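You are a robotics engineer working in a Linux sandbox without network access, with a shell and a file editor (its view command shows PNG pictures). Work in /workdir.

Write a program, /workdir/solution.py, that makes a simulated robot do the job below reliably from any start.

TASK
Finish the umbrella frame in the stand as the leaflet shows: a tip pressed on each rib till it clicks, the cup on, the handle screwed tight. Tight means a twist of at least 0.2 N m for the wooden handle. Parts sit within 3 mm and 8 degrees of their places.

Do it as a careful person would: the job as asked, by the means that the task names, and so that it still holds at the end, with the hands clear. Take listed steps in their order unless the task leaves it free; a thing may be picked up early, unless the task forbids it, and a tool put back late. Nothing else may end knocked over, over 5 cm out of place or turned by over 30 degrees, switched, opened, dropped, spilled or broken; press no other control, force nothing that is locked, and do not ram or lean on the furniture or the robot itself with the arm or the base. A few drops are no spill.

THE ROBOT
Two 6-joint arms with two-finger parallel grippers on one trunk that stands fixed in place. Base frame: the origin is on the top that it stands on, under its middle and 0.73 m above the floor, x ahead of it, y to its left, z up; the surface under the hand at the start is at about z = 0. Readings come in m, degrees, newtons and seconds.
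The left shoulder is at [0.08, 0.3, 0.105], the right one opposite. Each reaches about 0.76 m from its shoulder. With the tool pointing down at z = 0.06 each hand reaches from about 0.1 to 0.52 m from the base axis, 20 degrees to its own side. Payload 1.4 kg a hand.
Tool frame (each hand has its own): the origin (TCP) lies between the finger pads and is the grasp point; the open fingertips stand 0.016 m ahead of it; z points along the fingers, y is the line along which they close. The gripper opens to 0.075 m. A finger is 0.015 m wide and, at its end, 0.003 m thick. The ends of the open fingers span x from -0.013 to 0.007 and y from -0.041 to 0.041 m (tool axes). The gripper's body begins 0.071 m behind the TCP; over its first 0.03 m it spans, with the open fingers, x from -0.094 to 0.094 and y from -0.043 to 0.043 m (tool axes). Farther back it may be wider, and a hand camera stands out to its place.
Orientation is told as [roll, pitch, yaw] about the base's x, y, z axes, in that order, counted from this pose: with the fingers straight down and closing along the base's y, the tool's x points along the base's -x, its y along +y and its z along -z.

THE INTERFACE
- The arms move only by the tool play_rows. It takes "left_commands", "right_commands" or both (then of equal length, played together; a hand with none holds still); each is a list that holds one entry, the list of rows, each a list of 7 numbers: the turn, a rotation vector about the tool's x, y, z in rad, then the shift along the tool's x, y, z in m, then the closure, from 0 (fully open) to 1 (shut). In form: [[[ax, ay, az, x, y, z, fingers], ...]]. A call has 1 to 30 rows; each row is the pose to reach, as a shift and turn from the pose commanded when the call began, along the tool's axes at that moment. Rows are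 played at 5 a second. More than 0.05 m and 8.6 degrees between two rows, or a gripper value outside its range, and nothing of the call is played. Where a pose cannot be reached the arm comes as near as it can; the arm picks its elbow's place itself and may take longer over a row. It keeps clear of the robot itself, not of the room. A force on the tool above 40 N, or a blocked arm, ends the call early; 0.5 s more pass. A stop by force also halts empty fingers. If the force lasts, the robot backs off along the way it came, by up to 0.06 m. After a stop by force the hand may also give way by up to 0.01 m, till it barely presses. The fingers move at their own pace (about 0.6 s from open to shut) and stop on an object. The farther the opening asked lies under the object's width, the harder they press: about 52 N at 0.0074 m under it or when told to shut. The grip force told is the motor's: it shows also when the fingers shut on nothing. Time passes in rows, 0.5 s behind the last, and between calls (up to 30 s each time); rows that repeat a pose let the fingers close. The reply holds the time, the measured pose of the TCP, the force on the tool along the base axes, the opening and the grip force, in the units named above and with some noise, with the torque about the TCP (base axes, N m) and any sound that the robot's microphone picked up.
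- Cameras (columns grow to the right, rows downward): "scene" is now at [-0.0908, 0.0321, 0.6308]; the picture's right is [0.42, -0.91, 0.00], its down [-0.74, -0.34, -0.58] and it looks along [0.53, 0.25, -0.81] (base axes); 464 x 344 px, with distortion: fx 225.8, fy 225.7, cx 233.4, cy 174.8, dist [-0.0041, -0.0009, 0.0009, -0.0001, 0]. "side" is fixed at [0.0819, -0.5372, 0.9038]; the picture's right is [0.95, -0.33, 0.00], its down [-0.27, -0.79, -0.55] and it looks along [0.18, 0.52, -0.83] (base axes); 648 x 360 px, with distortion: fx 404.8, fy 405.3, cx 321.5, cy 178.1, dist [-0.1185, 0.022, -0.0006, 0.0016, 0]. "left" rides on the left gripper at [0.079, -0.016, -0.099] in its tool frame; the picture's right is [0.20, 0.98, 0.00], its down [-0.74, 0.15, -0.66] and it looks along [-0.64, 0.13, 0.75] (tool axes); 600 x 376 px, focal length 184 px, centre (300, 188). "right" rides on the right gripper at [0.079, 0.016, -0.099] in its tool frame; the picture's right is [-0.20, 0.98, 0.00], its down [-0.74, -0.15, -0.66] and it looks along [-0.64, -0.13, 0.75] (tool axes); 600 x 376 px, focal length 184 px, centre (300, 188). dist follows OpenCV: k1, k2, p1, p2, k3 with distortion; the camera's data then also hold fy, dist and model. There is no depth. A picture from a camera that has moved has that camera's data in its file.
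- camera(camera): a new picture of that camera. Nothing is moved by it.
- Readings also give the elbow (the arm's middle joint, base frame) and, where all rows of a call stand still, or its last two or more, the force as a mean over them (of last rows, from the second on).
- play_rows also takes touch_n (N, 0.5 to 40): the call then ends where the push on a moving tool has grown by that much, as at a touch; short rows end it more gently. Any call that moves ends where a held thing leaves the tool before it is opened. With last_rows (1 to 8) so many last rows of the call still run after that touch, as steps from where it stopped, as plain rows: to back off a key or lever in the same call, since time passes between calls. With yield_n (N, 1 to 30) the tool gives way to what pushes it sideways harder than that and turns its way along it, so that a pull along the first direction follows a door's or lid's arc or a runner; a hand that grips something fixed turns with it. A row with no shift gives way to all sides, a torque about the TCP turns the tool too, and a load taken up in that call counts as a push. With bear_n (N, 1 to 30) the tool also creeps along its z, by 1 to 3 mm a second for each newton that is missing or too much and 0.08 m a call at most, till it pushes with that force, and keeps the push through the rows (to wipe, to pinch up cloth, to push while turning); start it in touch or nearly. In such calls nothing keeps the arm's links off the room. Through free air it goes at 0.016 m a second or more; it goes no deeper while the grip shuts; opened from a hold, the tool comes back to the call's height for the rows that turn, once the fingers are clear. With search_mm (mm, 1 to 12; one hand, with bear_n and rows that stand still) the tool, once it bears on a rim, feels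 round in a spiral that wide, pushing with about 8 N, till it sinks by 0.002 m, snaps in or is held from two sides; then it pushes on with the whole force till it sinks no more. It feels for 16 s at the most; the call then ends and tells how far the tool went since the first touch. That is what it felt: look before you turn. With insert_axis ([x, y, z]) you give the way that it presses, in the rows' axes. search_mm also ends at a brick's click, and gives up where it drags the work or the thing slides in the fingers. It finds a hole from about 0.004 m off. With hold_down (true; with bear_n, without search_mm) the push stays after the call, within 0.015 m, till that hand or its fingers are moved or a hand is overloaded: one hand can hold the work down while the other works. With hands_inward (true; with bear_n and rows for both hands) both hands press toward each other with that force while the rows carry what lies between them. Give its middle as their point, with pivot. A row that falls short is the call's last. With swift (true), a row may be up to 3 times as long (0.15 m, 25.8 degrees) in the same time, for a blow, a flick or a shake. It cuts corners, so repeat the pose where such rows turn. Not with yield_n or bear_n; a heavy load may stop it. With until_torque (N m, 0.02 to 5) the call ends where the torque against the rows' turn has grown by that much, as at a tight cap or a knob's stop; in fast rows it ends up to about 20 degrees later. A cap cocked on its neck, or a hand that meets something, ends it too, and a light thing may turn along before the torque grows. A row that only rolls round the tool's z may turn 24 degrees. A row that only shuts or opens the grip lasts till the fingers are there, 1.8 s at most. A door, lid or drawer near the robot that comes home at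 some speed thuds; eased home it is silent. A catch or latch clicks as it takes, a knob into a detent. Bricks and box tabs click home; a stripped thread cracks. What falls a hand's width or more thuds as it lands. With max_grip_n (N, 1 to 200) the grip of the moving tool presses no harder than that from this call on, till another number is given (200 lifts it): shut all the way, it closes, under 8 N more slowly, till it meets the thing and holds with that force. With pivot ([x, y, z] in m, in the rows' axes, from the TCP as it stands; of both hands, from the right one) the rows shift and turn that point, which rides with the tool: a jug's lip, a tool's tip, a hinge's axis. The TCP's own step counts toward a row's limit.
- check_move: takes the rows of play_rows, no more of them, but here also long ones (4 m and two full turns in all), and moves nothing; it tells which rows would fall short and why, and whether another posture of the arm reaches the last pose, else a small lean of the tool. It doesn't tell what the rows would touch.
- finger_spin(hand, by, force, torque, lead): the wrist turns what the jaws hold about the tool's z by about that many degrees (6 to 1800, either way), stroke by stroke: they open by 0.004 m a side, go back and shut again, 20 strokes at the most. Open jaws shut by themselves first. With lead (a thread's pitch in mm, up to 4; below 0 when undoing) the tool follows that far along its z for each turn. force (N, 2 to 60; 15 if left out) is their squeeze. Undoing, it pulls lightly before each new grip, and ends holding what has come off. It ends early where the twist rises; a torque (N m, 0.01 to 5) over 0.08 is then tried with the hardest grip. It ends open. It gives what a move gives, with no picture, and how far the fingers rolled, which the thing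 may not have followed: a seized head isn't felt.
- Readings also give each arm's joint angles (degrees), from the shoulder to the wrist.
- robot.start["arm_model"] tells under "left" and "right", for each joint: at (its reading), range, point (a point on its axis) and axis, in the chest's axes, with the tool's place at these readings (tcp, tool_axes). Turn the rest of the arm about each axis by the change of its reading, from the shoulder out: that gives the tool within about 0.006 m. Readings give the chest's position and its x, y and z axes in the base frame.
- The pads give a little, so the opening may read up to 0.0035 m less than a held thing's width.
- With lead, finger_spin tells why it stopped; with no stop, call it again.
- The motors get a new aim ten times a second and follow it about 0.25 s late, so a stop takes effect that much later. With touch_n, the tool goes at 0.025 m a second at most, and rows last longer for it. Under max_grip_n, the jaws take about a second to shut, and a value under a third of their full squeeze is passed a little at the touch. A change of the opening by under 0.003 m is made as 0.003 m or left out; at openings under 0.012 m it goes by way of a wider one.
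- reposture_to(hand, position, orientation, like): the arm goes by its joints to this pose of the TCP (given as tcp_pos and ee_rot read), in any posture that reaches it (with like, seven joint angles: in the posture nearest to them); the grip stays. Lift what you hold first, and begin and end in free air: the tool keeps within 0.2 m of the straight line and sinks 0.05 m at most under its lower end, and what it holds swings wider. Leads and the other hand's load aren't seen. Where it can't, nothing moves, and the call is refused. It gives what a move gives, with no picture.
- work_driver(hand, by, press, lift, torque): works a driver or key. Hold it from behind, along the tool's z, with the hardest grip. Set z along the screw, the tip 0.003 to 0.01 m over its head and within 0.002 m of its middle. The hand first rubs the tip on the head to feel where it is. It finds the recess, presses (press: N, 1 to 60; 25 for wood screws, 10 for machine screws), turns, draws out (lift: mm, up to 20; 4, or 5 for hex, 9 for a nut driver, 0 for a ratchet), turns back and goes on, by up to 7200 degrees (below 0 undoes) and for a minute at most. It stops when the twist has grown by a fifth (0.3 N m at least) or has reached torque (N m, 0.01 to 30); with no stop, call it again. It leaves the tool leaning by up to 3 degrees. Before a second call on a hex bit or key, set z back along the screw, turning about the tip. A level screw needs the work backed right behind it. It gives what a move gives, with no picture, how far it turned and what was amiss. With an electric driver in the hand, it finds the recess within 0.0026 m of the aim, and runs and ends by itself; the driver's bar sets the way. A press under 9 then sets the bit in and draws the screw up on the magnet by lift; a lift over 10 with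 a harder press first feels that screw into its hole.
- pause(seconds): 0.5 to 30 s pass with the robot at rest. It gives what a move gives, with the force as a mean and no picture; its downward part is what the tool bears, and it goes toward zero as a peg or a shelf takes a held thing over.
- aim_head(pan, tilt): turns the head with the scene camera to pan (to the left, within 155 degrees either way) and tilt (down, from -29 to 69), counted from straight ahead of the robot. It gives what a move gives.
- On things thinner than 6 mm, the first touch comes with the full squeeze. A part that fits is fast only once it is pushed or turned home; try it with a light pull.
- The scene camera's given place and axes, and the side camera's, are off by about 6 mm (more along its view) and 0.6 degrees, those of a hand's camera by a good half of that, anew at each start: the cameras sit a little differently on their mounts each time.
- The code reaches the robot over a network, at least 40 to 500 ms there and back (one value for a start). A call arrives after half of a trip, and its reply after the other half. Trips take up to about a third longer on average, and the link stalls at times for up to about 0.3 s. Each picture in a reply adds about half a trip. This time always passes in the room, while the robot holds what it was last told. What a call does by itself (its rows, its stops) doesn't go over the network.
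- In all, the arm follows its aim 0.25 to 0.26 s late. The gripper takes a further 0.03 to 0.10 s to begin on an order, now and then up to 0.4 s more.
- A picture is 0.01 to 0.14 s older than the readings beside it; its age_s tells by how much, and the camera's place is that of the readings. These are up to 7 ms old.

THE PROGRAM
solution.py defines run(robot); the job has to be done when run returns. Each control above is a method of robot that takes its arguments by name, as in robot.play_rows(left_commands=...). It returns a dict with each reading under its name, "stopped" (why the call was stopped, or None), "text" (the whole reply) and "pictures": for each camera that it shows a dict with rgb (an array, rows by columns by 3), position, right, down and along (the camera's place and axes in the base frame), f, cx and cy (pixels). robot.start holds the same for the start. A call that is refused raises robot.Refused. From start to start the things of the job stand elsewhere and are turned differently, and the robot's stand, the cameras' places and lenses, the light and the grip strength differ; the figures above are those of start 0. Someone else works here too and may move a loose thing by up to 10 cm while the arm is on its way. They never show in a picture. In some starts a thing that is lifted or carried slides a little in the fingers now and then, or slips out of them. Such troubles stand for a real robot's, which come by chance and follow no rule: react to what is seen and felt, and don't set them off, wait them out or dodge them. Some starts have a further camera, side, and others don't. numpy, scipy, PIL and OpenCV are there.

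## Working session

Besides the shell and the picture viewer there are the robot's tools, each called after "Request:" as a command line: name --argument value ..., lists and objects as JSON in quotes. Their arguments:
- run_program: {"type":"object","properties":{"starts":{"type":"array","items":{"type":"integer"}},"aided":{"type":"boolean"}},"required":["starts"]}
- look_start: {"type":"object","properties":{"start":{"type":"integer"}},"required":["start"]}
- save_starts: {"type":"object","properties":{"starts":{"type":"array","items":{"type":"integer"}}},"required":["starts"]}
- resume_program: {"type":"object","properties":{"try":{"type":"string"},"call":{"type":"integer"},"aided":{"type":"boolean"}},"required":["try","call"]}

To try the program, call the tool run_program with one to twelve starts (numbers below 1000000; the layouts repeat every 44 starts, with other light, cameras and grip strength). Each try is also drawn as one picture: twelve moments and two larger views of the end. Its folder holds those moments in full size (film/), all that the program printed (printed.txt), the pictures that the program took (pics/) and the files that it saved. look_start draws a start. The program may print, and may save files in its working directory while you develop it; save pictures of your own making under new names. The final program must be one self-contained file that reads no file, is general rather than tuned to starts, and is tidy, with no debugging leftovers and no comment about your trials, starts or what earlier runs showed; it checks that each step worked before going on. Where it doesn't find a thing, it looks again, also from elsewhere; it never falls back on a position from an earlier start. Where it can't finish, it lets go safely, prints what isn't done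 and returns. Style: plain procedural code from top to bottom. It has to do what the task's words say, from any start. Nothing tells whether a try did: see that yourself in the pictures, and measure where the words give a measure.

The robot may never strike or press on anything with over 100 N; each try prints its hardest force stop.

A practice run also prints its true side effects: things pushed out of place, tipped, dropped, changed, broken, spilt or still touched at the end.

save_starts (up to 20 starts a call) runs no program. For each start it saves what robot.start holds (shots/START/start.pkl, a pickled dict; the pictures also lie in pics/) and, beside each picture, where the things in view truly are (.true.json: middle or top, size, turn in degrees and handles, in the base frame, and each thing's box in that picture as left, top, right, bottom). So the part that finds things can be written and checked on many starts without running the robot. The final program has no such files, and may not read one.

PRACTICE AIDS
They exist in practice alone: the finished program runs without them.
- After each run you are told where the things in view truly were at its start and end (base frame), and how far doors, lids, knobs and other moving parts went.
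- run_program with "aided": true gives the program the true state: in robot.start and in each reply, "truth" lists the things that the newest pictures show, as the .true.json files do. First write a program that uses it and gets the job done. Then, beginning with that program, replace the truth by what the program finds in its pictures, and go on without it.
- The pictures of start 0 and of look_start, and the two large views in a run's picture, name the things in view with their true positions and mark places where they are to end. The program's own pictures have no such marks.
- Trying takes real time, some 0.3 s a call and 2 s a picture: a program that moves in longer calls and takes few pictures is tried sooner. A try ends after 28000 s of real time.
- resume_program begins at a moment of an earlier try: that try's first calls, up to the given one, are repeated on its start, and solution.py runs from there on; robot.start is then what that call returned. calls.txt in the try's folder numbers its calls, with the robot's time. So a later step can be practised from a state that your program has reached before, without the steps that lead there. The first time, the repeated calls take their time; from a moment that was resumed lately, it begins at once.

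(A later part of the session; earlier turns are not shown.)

```bash
cd /workdir; cat src/70_fit.py; cat src/80_screw.py
```

```text
# ---------------------------------------------------------------- putting parts on the frame

# The forces with which a tip is pressed, each with that of a sway that frees it where it jams.
PRESSES = ((18, 0), (20, 3), (25, 4), (30, 5))
# A tip that is more than this above its seat has not clicked.
PROUD = 0.002
# The turns about the jaw's line and across it that a part may have made between the pads.
PIVOTS = [(0, 0)] + [(s * a, 0) for a in (8, 16, 24, 32, 42, 52, 64, 76, 88) for s in (-1, 1)] + [(0, a) for a in (-20, -10, 10, 20)]


def watch(side, target, elsewhere=False):
    """Brings this arm's camera to where it sees what the other hand brings onto a rib or the stud."""
    points = top_of(target) + np.outer((0.005, 0.009, 0.013, 0.017), UP)
    options = [(merit, q, norm(true_pose(side, q)[0] - tool(side)[0])) for merit, q in watch_poses(side, target, points)]
    options = [(merit, q, far) for merit, q, far in options if far > 0.05 or not elsewhere]
    log("   watch", side, [round(float(o[0]), 2) for o in options[:3]], len(options))  #dbg
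    return any(far < 0.001 or travel(side, q, WIDEST, make_room=False) for merit, q, far in options[:4])


def measure_held(side, target, afresh):
    """Measures with both hands' cameras, against the stand, where the held part is; tells whether both saw it.
    Its axis is renewed only afresh or where it has clearly turned, and changed the less the more it is trusted."""
    (own, other), held = look_from_both(side), ARM[side]["held"]
    if not other:
        return False
    for view in filter(None, (own, other) if afresh else ()):
        learn_from(view)
    own = own or look(side)
    p, R = own["tool"]
    hand = {side: (p, R, LINK["reply"][side + "_grip_width"])}
    views = [dict(view, target=target, hands=view["hands"] | hand) for view in (own, other)]
    poses = [in_world(turned(centred(held), (JAW * a + np.cross(JAW, held["axis"]) * b) * DEG), p, R) for a, b in PIVOTS]
    shifts = level_grid((-0.007, -0.007), (0.0071, 0.0071), 0.001).reshape(-1, 3)[:, [0, 2, 1]] @ R.T
    tilt = 0.025 if held["trust"] > 0.25 else 0.1
    part, scores = track(views, poses, shifts, (0.004, 0.004, tilt, tilt), held["trust"])
    log("   held", mm(part["base"] - top_of(target)), part["axis"], np.round(scores, 2), "in tool", mm(grip_point(in_tool(part, *tool(side)))), round(lean_of(in_tool(part, *tool(side))) / DEG), "| true", truth_error(part))  #dbg
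    if scores[0] < 0.06 or scores[1] < 0.12:
        return False
    seen, entry = in_tool(part, *tool(side)), SHAPES[part["kind"]]["mouth"] + 0.003
    axis = (seen if afresh or angle_between(seen["axis"], held["axis"]) > 13 * DEG else held)["axis"]
    held.update(axis=axis, base=point_of(seen, entry) - entry * axis)
    return True


def hover(side):
    """Brings the held part over one of its open places; returns that place and the hand's heading, or None."""
    held = ARM[side]["held"]
    options = [(min(merit, 0.7) + 0.1 * merit + 0.5 * hardness(target), target, yaw) for target in open_targets(held["kind"])
               for merit, yaw in installs(side, held, target)[:3]]
    for merit, target, yaw in sorted(options, key=lambda option: -option[0])[:5]:
        top = top_of(target)[2]
        high, low = (joints_for(side, *over(held, target, yaw, z)) for z in (top + APPROACH, SHAPES[held["kind"]]["seat"]))
        log("   hover", side, target, round(merit, 2), "yaw", round(yaw / DEG), "lean", round(lean_of(held) / DEG), np.round(np.degrees(high)))  #dbg
        arrived = travel(side, high, then=[low]) and slide(side, *over(held, target, yaw, top + HOVER), step=0.006)
        if not still_held(side):
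            break
        if arrived:
            return target, yaw
    return None


def line_up(side, target, yaw):
    """Sets the held part upright just over its place, as the cameras confirm; tells whether that worked."""
    held, afresh = ARM[side]["held"], True
    shape = SHAPES[held["kind"]]
    for attempt in range(8):
        if not measure_held(side, target, afresh):
            afresh = True
            if attempt > 4 or not still_held(side) or not watch(OTHER[side], target, elsewhere=attempt > 0):
                return False
            continue
        part, top = in_world(held, *tool(side)), top_of(target)
        miss, upright = point_of(part, shape["mouth"]) - top, part["axis"][2] > math.cos(3 * DEG)
        if norm(miss[:2]) < 0.0006 + 0.0001 * attempt and 0 < miss[2] < 0.008 and upright:
            return True
        p, R = over(held, target, yaw, top[2] + 0.0045 - shape["mouth"])
        seat = joints_for(side, *over(held, target, yaw, shape["seat"]))
        if angle_between(part["axis"], UP) > 35 * DEG or comfort(side, seat, 0.0, obstacles(target)) < -0.1:
            return False
        if not ((upright or slide(side, p + UP * 0.012, R)) and settle(side, p, R, 0.0005)):
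            return False
        afresh = part["axis"][2] < math.cos(10 * DEG)
    return False


def height_of(side):
    return in_world(ARM[side]["held"], *tool(side))["base"][2]


def bear_down(side, line, force, sway=0.0):
    """Pushes the held part with a force down the vertical through a tool pose, swaying it to all sides with another.
    The push leans a little toward the stand's middle, so that the stand doesn't rock."""
    held, (p, R) = ARM[side]["held"], line
    q = joints_for(side, np.r_[p[:2], tool(side)[0][2]], R)
    aside = [sway * heading(k * math.pi / 6) for k in range(14 if sway else 0)] + [0 * UP] * 3
    inward = 0.08 * force * unit((WORLD["stand"] - p) * [1, 1, 0])
    points = [bearing(side, q, grip_point(held), push + inward - force * UP) for push in aside]
    if force > 10 and not is_parked(OTHER[side]) and not reachable(side, through(side, points)):
        ease_off(side)
        park(OTHER[side])
    play(side, through(side, points, step=0.02, turn=5 * DEG))
    part = in_world(held, *tool(side))  #dbg
    log("      bear", force, sway, mm(part["base"] - [*(p + R @ held["base"])[:2], 0]), LINK["reply"].get(side + "_mean force"), LINK["reply"][side + "_grip_width"], "| true", truth_error(part))  #dbg


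def rise(side):
    p, R = tool(side)
    slide(side, p + UP * 0.028, R, step=0.008)


def height_on(side, target):
    """How high the cameras see the held part on its rib or the stud: infinite if it is beside that, None if they don't see it."""
    if not (still_held(side) and measure_held(side, target, False)):
        return None
    part = in_world(ARM[side]["held"], *tool(side))
    shape = SHAPES[part["kind"]]
    beside = norm((point_of(part, shape["mouth"] + 0.002) - top_of(target))[:2]) > 0.0022 or part["base"][2] < shape["seat"] - 0.003
    return math.inf if beside else part["base"][2]


def slip_on(side, target, yaw):
    """Lowers the held part over the end of its rib or the stud; tells whether it has caught."""
    kind = ARM[side]["held"]["kind"]
    for attempt in range(4):
        if not line_up(side, target, yaw):
            return False
        line, aim = tool(side), height_of(side)
        while aim > SHAPES[kind]["caught"] - 0.008 and height_of(side) - aim < 0.005 and creep(side, -UP * 0.006):
            aim -= 0.006
        for force in (4, 8) if kind == "tip" else ():
            bear_down(side, line, force)
        if (height_on(side, target) or math.inf) < SHAPES[kind]["caught"]:
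            return True
        log("   NOT CAUGHT")  #dbg
        ease_off(side)
        rise(side)
        if not still_held(side):
            break
        ARM[side]["held"]["trust"] /= 3
        if attempt:
            watch(OTHER[side], target, elsewhere=True)
    return False


def press(side, target, steps):
    """Presses the held tip down its rib with these forces and sways till it clicks or is seen to be home; tells whether it kept to the rib."""
    line, LINK["heard"] = tool(side), ""
    for force, sway in steps:
        bear_down(side, line, force, sway)
        astray = norm((tool(side)[0] - line[0])[:2]) > 0.009
        ease_off(side)
        if "snap" in LINK["heard"] or "click" in LINK["heard"]:
            break
        height = height_on(side, target)
        if height == math.inf or astray and not height:
            return False
        if not still_held(side) or height and height < SHAPES["tip"]["seat"] + PROUD:
            break
    return True


def sits(view, kind, target):
    """How far above its seat a view shows a part on the frame, and how clearly."""
    view, shifts = dict(view, target=target), np.outer(np.arange(-0.002, 0.014, 0.001), UP)
    part, scores = track([view], [seated(kind, target)], shifts, (0.0004, 0.003, 0.02, 0.02))
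    log("   sits", view["camera"], kind, target, mm(part["base"] - seated(kind, target)["base"]), np.round(scores, 2), round(covers(view, part), 2), "| true", truth_error(part))  #dbg
    return part["base"][2] - SHAPES[kind]["seat"], scores[0] * covers(view, part)


def release(side, kind, target):
    """Lets go of a part on the frame and looks at it; tells how far above its seat it is, or None if it isn't there.
    One that has left the fingers by itself has to show more clearly."""
    need = 0.2 if ARM[side]["held"] else 0.28
    ease_off(side)
    ARM[side]["held"] = None
    grip(side, SHAPES[kind]["grip"][1] + 0.018)
    rise(side)
    for attempt in range(3):
        if attempt:
            watch(OTHER[side], target, elsewhere=True)
        fits = [sits(view, kind, target) for view in look_from_both(side)[::-1] if view]
        if fits and np.mean([clear for _, clear in fits]) > need:
            return next(height for height, clear in fits if clear > need)
    return None


def regrip(target, height):
    """Takes hold from above of a tip that stands on its rib at this height; returns the hand that has it, or None."""
    options = [(min(merit, 0.7) - 0.4 * lean + 0.1 * RANDOM.random(), side, usual_hold("tip", lean), yaw) for side in SIGN
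               for lean in np.radians([28, 40, 55, 75]) for merit, yaw in installs(side, usual_hold("tip", lean), target)[:2]]
    for merit, side, held, yaw in sorted(options, key=lambda option: -option[0])[:6]:
        log("   REGRIP", side, target, round(merit, 2), "yaw", round(yaw / DEG), "lean", round(lean_of(held) / DEG), mm(height))  #dbg
        high, low = (joints_for(side, *over(held, target, yaw, z)) for z in (RIB_TOP + APPROACH, SHAPES["tip"]["seat"]))
        if not (travel(side, high, 0.03, [low]) and slide(side, *over(held, target, yaw, height + 0.024)) and watch(OTHER[side], target)):
            continue
        for view in filter(None, look_from_both(side)):
            learn_from(view)
        if settle(side, *over(held, target, yaw, height), 0.001) and grip(side, 0.0, max_grip_n=200) > 0.004:
            tip = dict(kind="tip", base=top_of(target) + UP * (height - RIB_TOP), axis=UP)
            ARM[side]["held"] = dict(in_tool(tip, *tool(side)), trust=0.3)
            return side
        grip(side, 0.03)
        rise(side)
    return None


def put_on(side, target, yaw):
    """Slips the held part onto its place and presses a tip down; tells whether it is on there or has left the hand."""
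    held = ARM[side]["held"]
    steps = PRESSES[:2 if lean_of(held) > 60 * DEG else None]
    for _ in range(3):
        if not (still_held(side) and slip_on(side, target, yaw)):
            break
        if held["kind"] != "tip" or press(side, target, steps):
            return True
        rise(side)
        held["trust"] /= 3
    return not still_held(side)


def fit(side, target, yaw):
    """Puts the held part on the frame and lets go, and presses a tip again if it stands proud; tells whether the part is there."""
    kind = ARM[side]["held"]["kind"]
    if not put_on(side, target, yaw):
        return False
    for attempt in range(4):
        height = release(side, kind, target)
        if height is None:
            WORLD["tipped"].discard(target)
            WORLD["lost"] = top_of(target)
            return False
        WORLD.pop("lost", None)
        if kind != "tip":
            WORLD["on stud"].append(kind)
            return True
        WORLD["tipped"].add(target)
        if height < PROUD:
            return True
        side = attempt < 3 and regrip(target, SHAPES["tip"]["seat"] + height)
        if not side:
            break
        press(side, target, PRESSES)
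    WORLD["proud"].append(target)
    return True


# ---------------------------------------------------------------- screwing the handle tight

# The torque readings include up to 0.15 N m of the joints' friction, so they have to show well over the 0.2 N m asked for.
TIGHT, TIGHT_ENOUGH = 0.46, 0.36


def round_handle(side, lean, yaws):
    """Joint values that keep the pads on either side of the handle under these headings of the hand."""
    axis = tool_axes(0, lean)[2]
    held = dict(kind="handle", axis=axis, base=PAD_POINT / 2 - axis * SHAPES["handle"]["grip"][0])
    return [joints_for(side, *over(held, "stud", yaw, SHAPES["handle"]["seat"] + 0.004)) for yaw in yaws]


def stroke_plans():
    """Arm, lean and first and last heading for turning the handle, the best first: a long stroke with a steep hand."""
    room, plans = obstacles("stud"), []
    for side, lean in itertools.product(SIGN, np.radians([30, 35, 40, 45, 55, 65, 75])):
        yaws = yaw_of(WORLD["stand"] - arm_base(side)) + np.radians(np.arange(50, -51, -5))
        free = [comfort(side, q, WIDEST, room) > 0.2 for q in round_handle(side, lean, yaws)]
        runs = [[yaw for yaw, _ in run] for is_free, run in itertools.groupby(zip(yaws, free), lambda pair: pair[1]) if is_free]
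        plans += [(run[0] - run[-1] - 1.5 * lean, side, lean, run[0], run[-1]) for run in runs if len(run) > 6]
    return [plan[1:] for plan in sorted(plans, reverse=True)]


def swing(side, lean, start, end, **options):
    """Swings the hand round the handle from one heading to another; tells whether it got there."""
    points = led(side, round_handle(side, lean, np.linspace(start, end, 2 + int(abs(end - start) / (7 * DEG)))))[1::2]
    return play(side, through(side, points + points[-1:]), **options)


def stroke(side, lean, start, end):
    """Turns the handle clockwise, in small steps once it resists; tells the greatest twist that was felt, or None for empty fingers."""
    if grip(side, 0.0, max_grip_n=30) < 0.02:
        return None
    yaw = end if swing(side, lean, start, end, until_torque=0.15) else end + angle_between(tool(side)[1][:, 1], heading(end + math.pi / 2))
    twist = LINK["reply"][side + "_moment"][2]
    log("   stroke", round((start - yaw) / DEG), twist, LINK["reply"][side + "_grip_width"], truth("handle", UP))  #dbg
    while yaw > end + 3 * DEG and twist < TIGHT and swing(side, lean, yaw, yaw - 3 * DEG, max_grip_n=200):
        yaw, twist = yaw - 3 * DEG, max(twist, LINK["reply"][side + "_moment"][2])
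        log("      step", LINK["reply"][side + "_moment"], truth("handle", UP))  #dbg
    ease_off(side)
    grip(side, 0.056)
    anchor(side)
    swing(side, lean, yaw, start)
    return twist


def screw_tight():
    """Screws the handle down stroke by stroke; tells whether it is tight."""
    for side, lean, start, end in stroke_plans()[:6]:
        log("SCREW", side, round(lean / DEG), round(start / DEG), round(end / DEG))  #dbg
        middle = (start + end) / 2
        sweep = round_handle(side, lean, (middle, start, middle, end))
        p, R = true_pose(side, sweep[0])
        away = p - 0.04 * heading(middle) - UP * 0.005
        if not (park(OTHER[side]) and slack(joints_for(side, away, R)) > 0 and travel(side, joints_for(side, away, R), WIDEST, sweep)):
            continue
        twists = []
        if slide(side, p, R) and swing(side, lean, middle, start):
            while len(twists) * (start - end) < 7 * 2 * math.pi and not is_tight(twists):
                twist = stroke(side, lean, start, end)
                if twist is None:
                    break
                twists.append(twist)
        grip(side, WIDEST)
        swing(side, lean, start, middle)
        slide(side, away, R)
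        view = look_at_stand(side)
        if is_tight(twists) and (not view or sits(view, "handle", "stud")[0] < 0.0025):
            print("Handle tightened; the twist read %.2f N m." % max(twists))
            return True
    return False


def is_tight(twists):
    """Whether the last stroke reached the full twist, or the last two enough of it before the pads slipped."""
    return bool(twists) and twists[-1] >= TIGHT or len(twists) > 1 and min(twists[-2:]) >= TIGHT_ENOUGH
```

```bash
cd /workdir; cat src/55_find.py; cat dev/y6.py; cat src/00_head.py
```

```text
# ---------------------------------------------------------------- finding things

COUNT = {"tip": 8, "cup": 1, "handle": 1}
LYING = [math.cos(rise) * heading(yaw) + math.sin(rise) * UP for rise in np.radians([3, -22, 22, -55]) for yaw in np.arange(20) * math.pi / 10]
STANDING = [UP] + [math.cos(0.42) * UP + math.sin(0.42) * heading(yaw) for yaw in np.arange(8) * math.pi / 4]


def ramp(x, low, high):
    return np.clip((x - low) / (high - low), 0, 1)


def level_grid(low, high, step, z=0.0):
    x, y = np.meshgrid(np.arange(low[0], high[0], step), np.arange(low[1], high[1], step), indexing="ij")
    return np.dstack([x, y, np.full(x.shape, z)])


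def behind_fingers(eye, points, p, R, width):
    eye, sight = (eye - p) @ R, (points - eye) @ R
    hidden = np.zeros(len(points), bool)
    for side, (beyond, end) in itertools.product((-1, 1), ((0.0012, 0.017), (0.005, 0.014), (0.012, -0.016), (0.022, -0.045))):
        t = (side * (width / 2 + beyond) - eye[1]) / (sight[:, 1] + 1e-9)
        x, z = eye[0] + t * sight[:, 0], eye[2] + t * sight[:, 2]
        hidden |= (t > 0) & (t < 1) & (x < 0.0085) & (z < end) & (z > -0.075) & (x > z - 0.025)
    return hidden


def visible(view, points):
    """Which points are in the picture and not behind an arm, the frame or the leaflet."""
    eye, flat = view["p"], points.reshape(-1, 3)
    shaft = [(0, 0, z, 0.014) for z in np.arange(0.03, 0.15, 0.02)]
    balls = np.vstack([view["arms"], np.vstack([RING, shaft]) + np.r_[WORLD["stand"], 0], frame_balls(view.get("target"))])
    balls = balls[np.linalg.norm(balls[:, :3] - eye, axis=1) > balls[:, 3] + 0.03].astype(np.float32)
    shown = inside(view, project(view, flat)) & ((flat - eye) @ view["R"][:, 2] > 0.02)
    sight, centres = (flat[shown] - eye).astype(np.float32), balls[:, :3] - eye.astype(np.float32)
    far = np.linalg.norm(sight, axis=1, keepdims=True)
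    along = sight / far @ centres.T
    hidden = ((along > np.sqrt((centres ** 2).sum(1) - balls[:, 3] ** 2)) & (along < far)).any(1)
    for hand in view["hands"].values():
        hidden |= behind_fingers(eye, flat[shown], *hand)
    if "leaflet" in WORLD:
        planes = leaflet_solid()[:5]
        toward, outside = sight @ planes[:, :3].T, planes[:, :3] @ eye - planes[:, 3] - 0.004
        t = -outside / (toward + 1e-9)
        hidden |= np.where(toward < 0, t, 0).max(1) < np.where(toward > 0, t, 1).min(1).clip(max=1)
    shown[shown] = ~hidden
    return shown.reshape(points.shape[:-1])


def colours(view):
    """How much each pixel looks like each thing, going by its colour against the table's."""
    if "colours" not in view:
        grid = level_grid((0.0, -0.45), (0.6, 0.55), 0.012)
        logs = np.log(view["rgb"] + 6)
        below = sample(logs, project(view, grid))[visible(view, grid)]
        if len(below) > 150:
            green = 2 * below[:, 1] - below[:, 0] - below[:, 2]
            WORLD["table"][view["camera"]] = np.median(below[np.abs(green - np.percentile(green, 75)) < 0.04], 0)
        logs = logs - WORLD["table"].get(view["camera"], np.log(np.float32([135, 149, 130])))
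        red, blue, light = logs[..., 0] - logs[..., 1], logs[..., 2] - logs[..., 1], logs[..., 1]
        shade = 0.25 if view["camera"] in SIGN else 0.0  # a hand darkens the cup that it looks at
        view["colours"] = dict(
            table=ramp(np.hypot(red, blue), 0.1, 0.05), board=ramp(np.hypot(red - 0.33, blue + 0.23), 0.19, 0.11),
            cup=ramp(np.hypot(red + blue - 0.2, 0.65 * (red - blue + 0.045)), 0.15, 0.09) * ramp(light + shade, -0.4, -0.15),
            tip=ramp(red + 0.6 * blue, 0.33, 0.62),
            handle=ramp(red, 0.12, 0.2) * ramp(red, 0.75, 0.55) * ramp(light, -0.1, -0.35) * ramp(red + 1.3 * blue, 0.04, 0.13))
    return view["colours"]


def seen_as(view, kind, points):
    return sample(colours(view)[kind], project(view, points))


def find_wall(view):
    """How far ahead the table ends."""
    grid = level_grid(WORLD["stand"][:2] + 0.1, WORLD["stand"][:2] + (0.6, 0.35), 0.005)
    shown = visible(view, grid)
    table = ((seen_as(view, "table", grid) - 0.4) * shown).sum(1)
    return float(grid[np.cumsum(table).argmax(), 0, 0])


def find_leaflet(views, near, reach, step):
    """The leaflet's front left corner and the way it leans, and how well its lower edges show there."""
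    corners = level_grid(near[:2] - reach, near[:2] + reach, step).reshape(-1, 1, 3)
    best = (-1.0, None)
    for yaw in np.radians(np.arange(-16, 16.1, 1)):
        along, rising = leaflet_axes(yaw)
        edges = [(along * s, rising) for s in np.linspace(0.01, LEAFLET_WIDTH - 0.01, 14)]
        edges += [(along * s + rising * h, along * way) for h in (0.01, 0.03, 0.05) for s, way in ((0, 1), (LEAFLET_WIDTH, -1))]
        points, inward = np.array(edges).transpose(1, 0, 2)
        score = np.mean([sum(seen_as(view, "table", corners + points - d * inward) - seen_as(view, "table", corners + points + d * inward)
                             for d in (0.004, 0.01)).mean(1) for view in views], 0) / 2
        best = max(best, (float(score.max()), (corners[score.argmax(), 0], float(yaw))), key=lambda b: b[0])
    return best[1], best[0]


def find_boards(views, low, high, step, boards):
    """Fits the boards (size, yaws to try, where it was last seen or None) to the wood that the views show."""
    grid = level_grid(low, high, step)
    wood, weight = np.zeros(grid.shape[:2], np.float32), np.full(grid.shape[:2], 0.3, np.float32)
    for view in views:
        shown = visible(view, grid[::2, ::2] + UP * 0.006).repeat(2, 0).repeat(2, 1)[:grid.shape[0], :grid.shape[1]]
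        footprint = np.minimum(*(seen_as(view, "board", grid + UP * z) for z in (0.001, BOARD_TOP)))
        table = np.maximum(*(seen_as(view, "table", grid + UP * z) for z in (0.001, BOARD_TOP)))
        wood, weight = wood + shown * (footprint - table), weight + shown
    wood, found = (wood / weight).astype(np.float32), []
    for size, yaws, last in boards:
        half = int((math.hypot(*size) / 2 + 0.012) / step)
        around, best = level_grid((-half, -half), (half + 0.5, half + 0.5), 1)[..., :2] * step, (-1.0, None)
        for yaw in yaws:
            out = (np.abs(around @ rz(yaw)[:2, :2]) - np.array(size) / 2).max(2)
            kernel = (np.clip(-out / step, -0.5, 0.5) * np.where(out > 0, out < 0.012, 0.25 + 0.75 * (out > -0.012))).astype(np.float32)
            score = cv2.filter2D(wood, -1, kernel / np.abs(kernel).sum(), borderType=cv2.BORDER_CONSTANT)
            if last:
                score = score - 60 * (((grid - last["centre"]) ** 2).sum(2) + (0.1 * (yaw - last["yaw"])) ** 2)
            centre = grid.reshape(-1, 3)[score.argmax()]
            best = max(best, (float(score.max()), dict(centre=centre, yaw=float(yaw), size=size, top=BOARD_TOP)), key=lambda b: b[0])
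        found.append(dict(best[1], score=best[0]))
        wood[(np.abs((grid - best[1]["centre"]) @ rz(best[1]["yaw"]))[..., :2] < np.array(size) / 2).all(2)] = 0
    return found


def skin_balls(kind, axis):
    """Balls about a part's middle that fill what shows in its own colour; the cup's wall mirrors the table."""
    if kind != "cup":
        return part_balls(dict(kind=kind, base=-axis * SHAPES[kind]["height"] / 2, axis=axis))
    return np.array([(*(turn_onto(UP, axis) @ (0.0135 * heading(a) + UP * 0.0075)), 0.0055) for a in np.arange(12) * math.pi / 6])


def resting(kind, axis, middles):
    """The height of a part's middle where it rests with this axis on what is under it."""
    points = (skin(kind)[::2, ::4, :3].reshape(-1, 3) - UP * SHAPES[kind]["height"] / 2) @ turn_onto(UP, axis).T
    points = points[np.argsort(points[:, 2])]
    points = points[np.unique(np.round(points[:, :2] / SHAPES[kind]["height"] * 4) @ [1, 100], return_index=True)[1]]
    return (support_under(middles[:, None] + points) - points[:, 2]).max(1)


def match_part(views, images, kind, seed):
    """The poses near a seed in which a resting part's silhouette best covers its colour, the best first."""
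    shape = SHAPES[kind]
    step = 0.0012 if kind == "tip" else 0.0022
    half, reach = int(shape["height"] * 0.5 / step + 8), 11
    half += 6 * (kind == "cup")
    middles = level_grid(seed[:2] - reach * step, seed[:2] + reach * step, step).reshape(-1, 3)
    axes = STANDING if kind == "cup" else [UP] + LYING[:None if support_under(seed + 0.04 * np.array(LYING[:20])).any() else 20]
    placed = [middles + np.outer(resting(kind, axis, middles), UP) for axis in axes]
    scores, weight = np.zeros((len(axes), len(middles))), 0.05
    for view, image in zip(views, images):
        u = unit(np.cross(seed - view["p"], view["R"][:, 1]))
        frame = np.array([u, unit(np.cross(seed - view["p"], u))])
        size = half + 3 * reach
        plane = level_grid((-size, -size), (size + 0.5, size + 0.5), 1)[..., :2] * step
        shown = visible(view, (seed + plane @ frame)[::3, ::3]).repeat(3, 0).repeat(3, 1)[:2 * size + 1, :2 * size + 1]
        share = shown[size - half:size + half, size - half:size + half].mean()
        if share < 0.3:
            continue
        patch = sample(image, project(view, seed + plane @ frame))
        inner, trust = plane[3 * reach:-3 * reach, 3 * reach:-3 * reach], min(1.0, 0.25 / norm(seed - view["p"]))
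        weight += trust * share
        for i, axis in enumerate(axes):
            balls = skin_balls(kind, axis)
            out = (np.linalg.norm(inner[:, :, None] - balls[:, :3] @ frame.T, axis=3) - balls[:, 3]).min(2)
            within, rim = ramp(out, step / 2, -step / 2), ramp(out, -step / 2, step / 2) * (out < 3.5 * step)
            response = cv2.filter2D(patch * shown, -1, within / within.sum()) - cv2.filter2D(patch, -1, rim / rim.sum())
            response = (response + cv2.dilate(response, np.ones((5, 5), np.uint8))) / 2
            scores[i] += trust * sample(response, ((placed[i] - seed) @ frame.T / step + size)[:, ::-1])
    poses = []
    for axis, points, score in zip(axes, placed, scores / weight):
        if 0.1 < abs(axis[2]) < 0.95:
            uphill = unit(axis * [1, 1, 0]) * shape["height"] / 2 * (-2 if kind == "cup" else np.sign(axis[2]))
            score = score - 0.04 - 0.3 * (support_under(points + uphill, 0.002) <= support_under(points - uphill))
        score = score - 0.3 * np.abs(points[:, 2] - points[:, 2].min())
        poses.append(dict(kind=kind, base=points[score.argmax()] - axis * shape["height"] / 2, axis=axis, score=float(score.max())))
    return sorted(poses, key=lambda pose: -pose["score"])


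def on_table(views, spot):
    """Whether the table or a board shows on both sides of a spot."""
    ring = spot * [1, 1, 0] + 0.045 * np.array(LYING[:20])
    shown = np.max([visible(view, ring) * np.maximum(seen_as(view, "table", ring), seen_as(view, "board", ring)) for view in views], 0)
    return np.minimum(shown[:10], shown[10:]).max() > 0.4


def erase(view, image, balls):
    for *centre, radius in balls:
        depth = (centre - view["p"]) @ view["R"][:, 2]
        if depth > 0.03:
            pixel = np.clip(project(view, np.array(centre)), -1e4, 1e4).round().astype(int)
            cv2.circle(image, tuple(pixel), int((radius + 0.003) * view["f"][0] / depth + 1.5), 0, -1)


def find_parts(views, kind, low, high, most):
    """The parts of one kind that the views show within a rectangle of the table, each as a list of likely poses."""
    images = [colours(view)[kind].copy() for view in views]
    corner, (along, rising) = WORLD["leaflet"][0], leaflet_axes(WORLD["leaflet"][1])
    paper = [(*(corner + s * along + h * rising), 0.007) for s in np.linspace(0.005, LEAFLET_WIDTH - 0.005, 42) for h in np.arange(0.005, 0.08, 0.01)]
    for view, image in zip(views, images) if kind == "cup" else ():
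        erase(view, image, paper)
    step, size = (0.003, 0.003) if kind == "tip" else (0.005, 0.008)
    grid = level_grid(low, high, step)
    grid[..., 2] = support_under(grid) + {"tip": 0.006, "cup": 0.016, "handle": 0.015}[kind]
    pixels = [project(view, grid) for view in views]
    shown = [visible(view, grid[::2, ::2]).repeat(2, 0).repeat(2, 1)[:grid.shape[0], :grid.shape[1]] for view in views]
    untried, matched, found = grid[..., 0] < WORLD["wall"] - 0.02, 0, []
    for _ in range(50):
        evidence = sum(s * sample(image, uv) for s, image, uv in zip(shown, images, pixels)) / (sum(shown) + 0.2)
        evidence = cv2.morphologyEx(evidence.astype(np.float32), cv2.MORPH_TOPHAT, np.ones((11, 11), np.uint8))
        evidence = cv2.GaussianBlur(evidence, (0, 0), size / step) * untried
        if evidence.max() < 0.12 or matched == most + 6:
            break
        seed = grid.reshape(-1, 3)[evidence.argmax()]
        untried &= np.linalg.norm(grid - seed, axis=2) > 2.5 * size
        if not on_table(views, seed):
            continue
        poses, matched = match_part(views, images, kind, seed), matched + 1
        if poses[0]["score"] > {"tip": 0.15, "cup": 0.25, "handle": 0.25}[kind]:
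            found.append(poses)
            for view, image in zip(views, images):
                erase(view, image, skin_balls(kind, poses[0]["axis"]) + np.r_[middle_of(poses[0]), 0])
    return sorted(found, key=lambda poses: -poses[0]["score"])[:most]


def refine(views, poses):
    """The better of a part's likeliest pose and the one that points the other way, once fitted to the close views that show it."""
    fits = []
    for part in (poses[0], next((pose for pose in poses if pose["axis"] @ poses[0]["axis"] < -0.8), poses[1])):
        tilt = 0.2 if 0.1 < abs(part["axis"][2]) < 0.95 else 0.02
        each = [fit_part([view], part, (0.005, 0.0005, tilt, 0.2), (4, 3, 2, 1.5, 1, 1)) for view in views]
        weights = np.array([scores[0] for _, scores in each]) ** 2 + 1e-6
        axis, middle = (weights @ [read(fit) for fit, _ in each] / weights.sum() for read in (lambda fit: fit["axis"], middle_of))
        part = dict(part, axis=unit(axis), base=middle - unit(axis) * SHAPES[part["kind"]]["height"] / 2)
        fits.append((math.sqrt(weights.mean()) + part["score"], part))
        part["fit"] = math.sqrt(weights.mean())  #dbg
    log("      refine", poses[0]["kind"], [(round(p["score"], 2), round(s - p["score"], 2)) for s, p in fits])  #dbg
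    return max(fits, key=lambda fit: fit[0])[1]


def shows(view, part):
    """How much of a part's colour a view shows where the part should be."""
    points = skin_balls(part["kind"], part["axis"])[:, :3] + middle_of(part)
    shown = visible(view, points)
    return float((seen_as(view, part["kind"], points) * shown).sum() / max(shown.sum(), 1))
def run(robot):
  try:
    resume(robot, "037_start1", 434)
    WORLD.setdefault("turn", 0.0); WORLD.setdefault("undone", [])
    for s in SIGN: ARM[s].setdefault("trail", [])
    log(fetch("tip"))
  except Exception:
    import traceback; log(traceback.format_exc())
  finally:
    dump()
"""Finishes the umbrella frame: eight tips pressed on the ribs, the cup on the stud, the handle screwed tight.

The stand serves as the measuring frame: each arm is calibrated on pictures of it, and while one hand
brings a part the other hand's camera watches from the side. Lengths are in metres, angles in radians.
"""
import functools
import itertools
import math
import re
import pickle, builtins, time  #dbg

import cv2
import numpy as np
from scipy.optimize import least_squares
from scipy.sparse.csgraph import dijkstra
from scipy.spatial.distance import cdist
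from scipy.spatial.transform import Rotation

LINK = {}   # the robot and its last readings
ARM = {}    # for each side: commanded pose, opening, calibration, camera mount, what it holds
WORLD = {}  # the stand, wall, leaflet, boards and loose parts, as last seen

UP = np.array([0.0, 0.0, 1.0])
SIGN = {"left": 1.0, "right": -1.0}
OTHER = {"left": "right", "right": "left"}
DEG = math.pi / 180
RANDOM = np.random.default_rng(0)
np.set_printoptions(precision=4, suppress=True, linewidth=200)  #dbg
DBG = {"log": [], "file": None, "t0": time.time()}  #dbg
def log(*a):  #dbg
    if DBG["file"] is None: DBG["file"] = open("log.txt", "w")  #dbg
    builtins.print("[%d %.0fs]" % (len(DBG["log"]) - 1, LINK.get("reply", {}).get("t", 0)), *a, file=DBG["file"], flush=True)  #dbg
def mm(v):  #dbg
    return np.round(np.array(v) * 1000, 1)  #dbg
def note(tag, r):  #dbg
    import copy  #dbg
    d = {k: v for k, v in r.items() if k != "pictures"}  #dbg
    d["tag"] = tag  #dbg
    d["state"] = pickle.dumps((ARM, {k: v for k, v in WORLD.items() if k != "views"}))  #dbg
    d["pictures"] = {c: dict(p) for c, p in r.get("pictures", {}).items()}  #dbg
    if "truth" in r: DBG["truth"] = r["truth"]  #dbg
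    for t in r.get("truth", []):  #dbg
        if t["name"] == "frame stand": DBG["stand0"] = np.array(t["centre"]) * [1, 1, 0]  #dbg
    DBG["log"].append(d)  #dbg
def dump():  #dbg
    log("real time", round(time.time() - DBG["t0"]), "cpu", round(time.process_time()))  #dbg
    pickle.dump(DBG["log"], open("log.pkl", "wb"))  #dbg
    pickle.dump((ARM, {k: v for k, v in WORLD.items() if k != "views"}), open("state.pkl", "wb"))  #dbg
def resume(robot, run, i):  #dbg
    e = pickle.load(open(f"/workdir/runs/{run}/log.pkl", "rb"))[i]  #dbg
    a, w = pickle.loads(e["state"]); ARM.update(a); WORLD.update(w)  #dbg
    LINK.update(robot=robot, reply=robot.start, heard=""); note("start", robot.start)  #dbg
def truth(name, near):  #dbg
    ts = [t for t in DBG.get("truth", []) if name in t["name"] and "board" not in t["name"] and "leaflet" not in t["name"] and (name == "cup" or "cup" not in t["name"])]  #dbg
    if not ts: return None  #dbg
    t = min(ts, key=lambda t: np.linalg.norm(np.array(t["centre"]) - near))  #dbg
    return t["centre"], t["yaw"], t["tilt"]  #dbg
def truth_error(part):  #dbg
    t = truth(part["kind"], middle_of(part))  #dbg
    return "%s %s" % (mm(middle_of(part) - WORLD["stand"] - (t[0] - DBG["stand0"])), t[2]) if t and "stand0" in DBG else None  #dbg
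def show(p):  #dbg
    return "%s %s yaw %d tilt %d score %.2f fit %.2f err %s" % (p["kind"], mm(middle_of(p)).round(), yaw_of(p["axis"]) / DEG, angle_between(p["axis"], UP) / DEG, p.get("score", 0), p.get("fit", 0), truth_error(p))  #dbg
```

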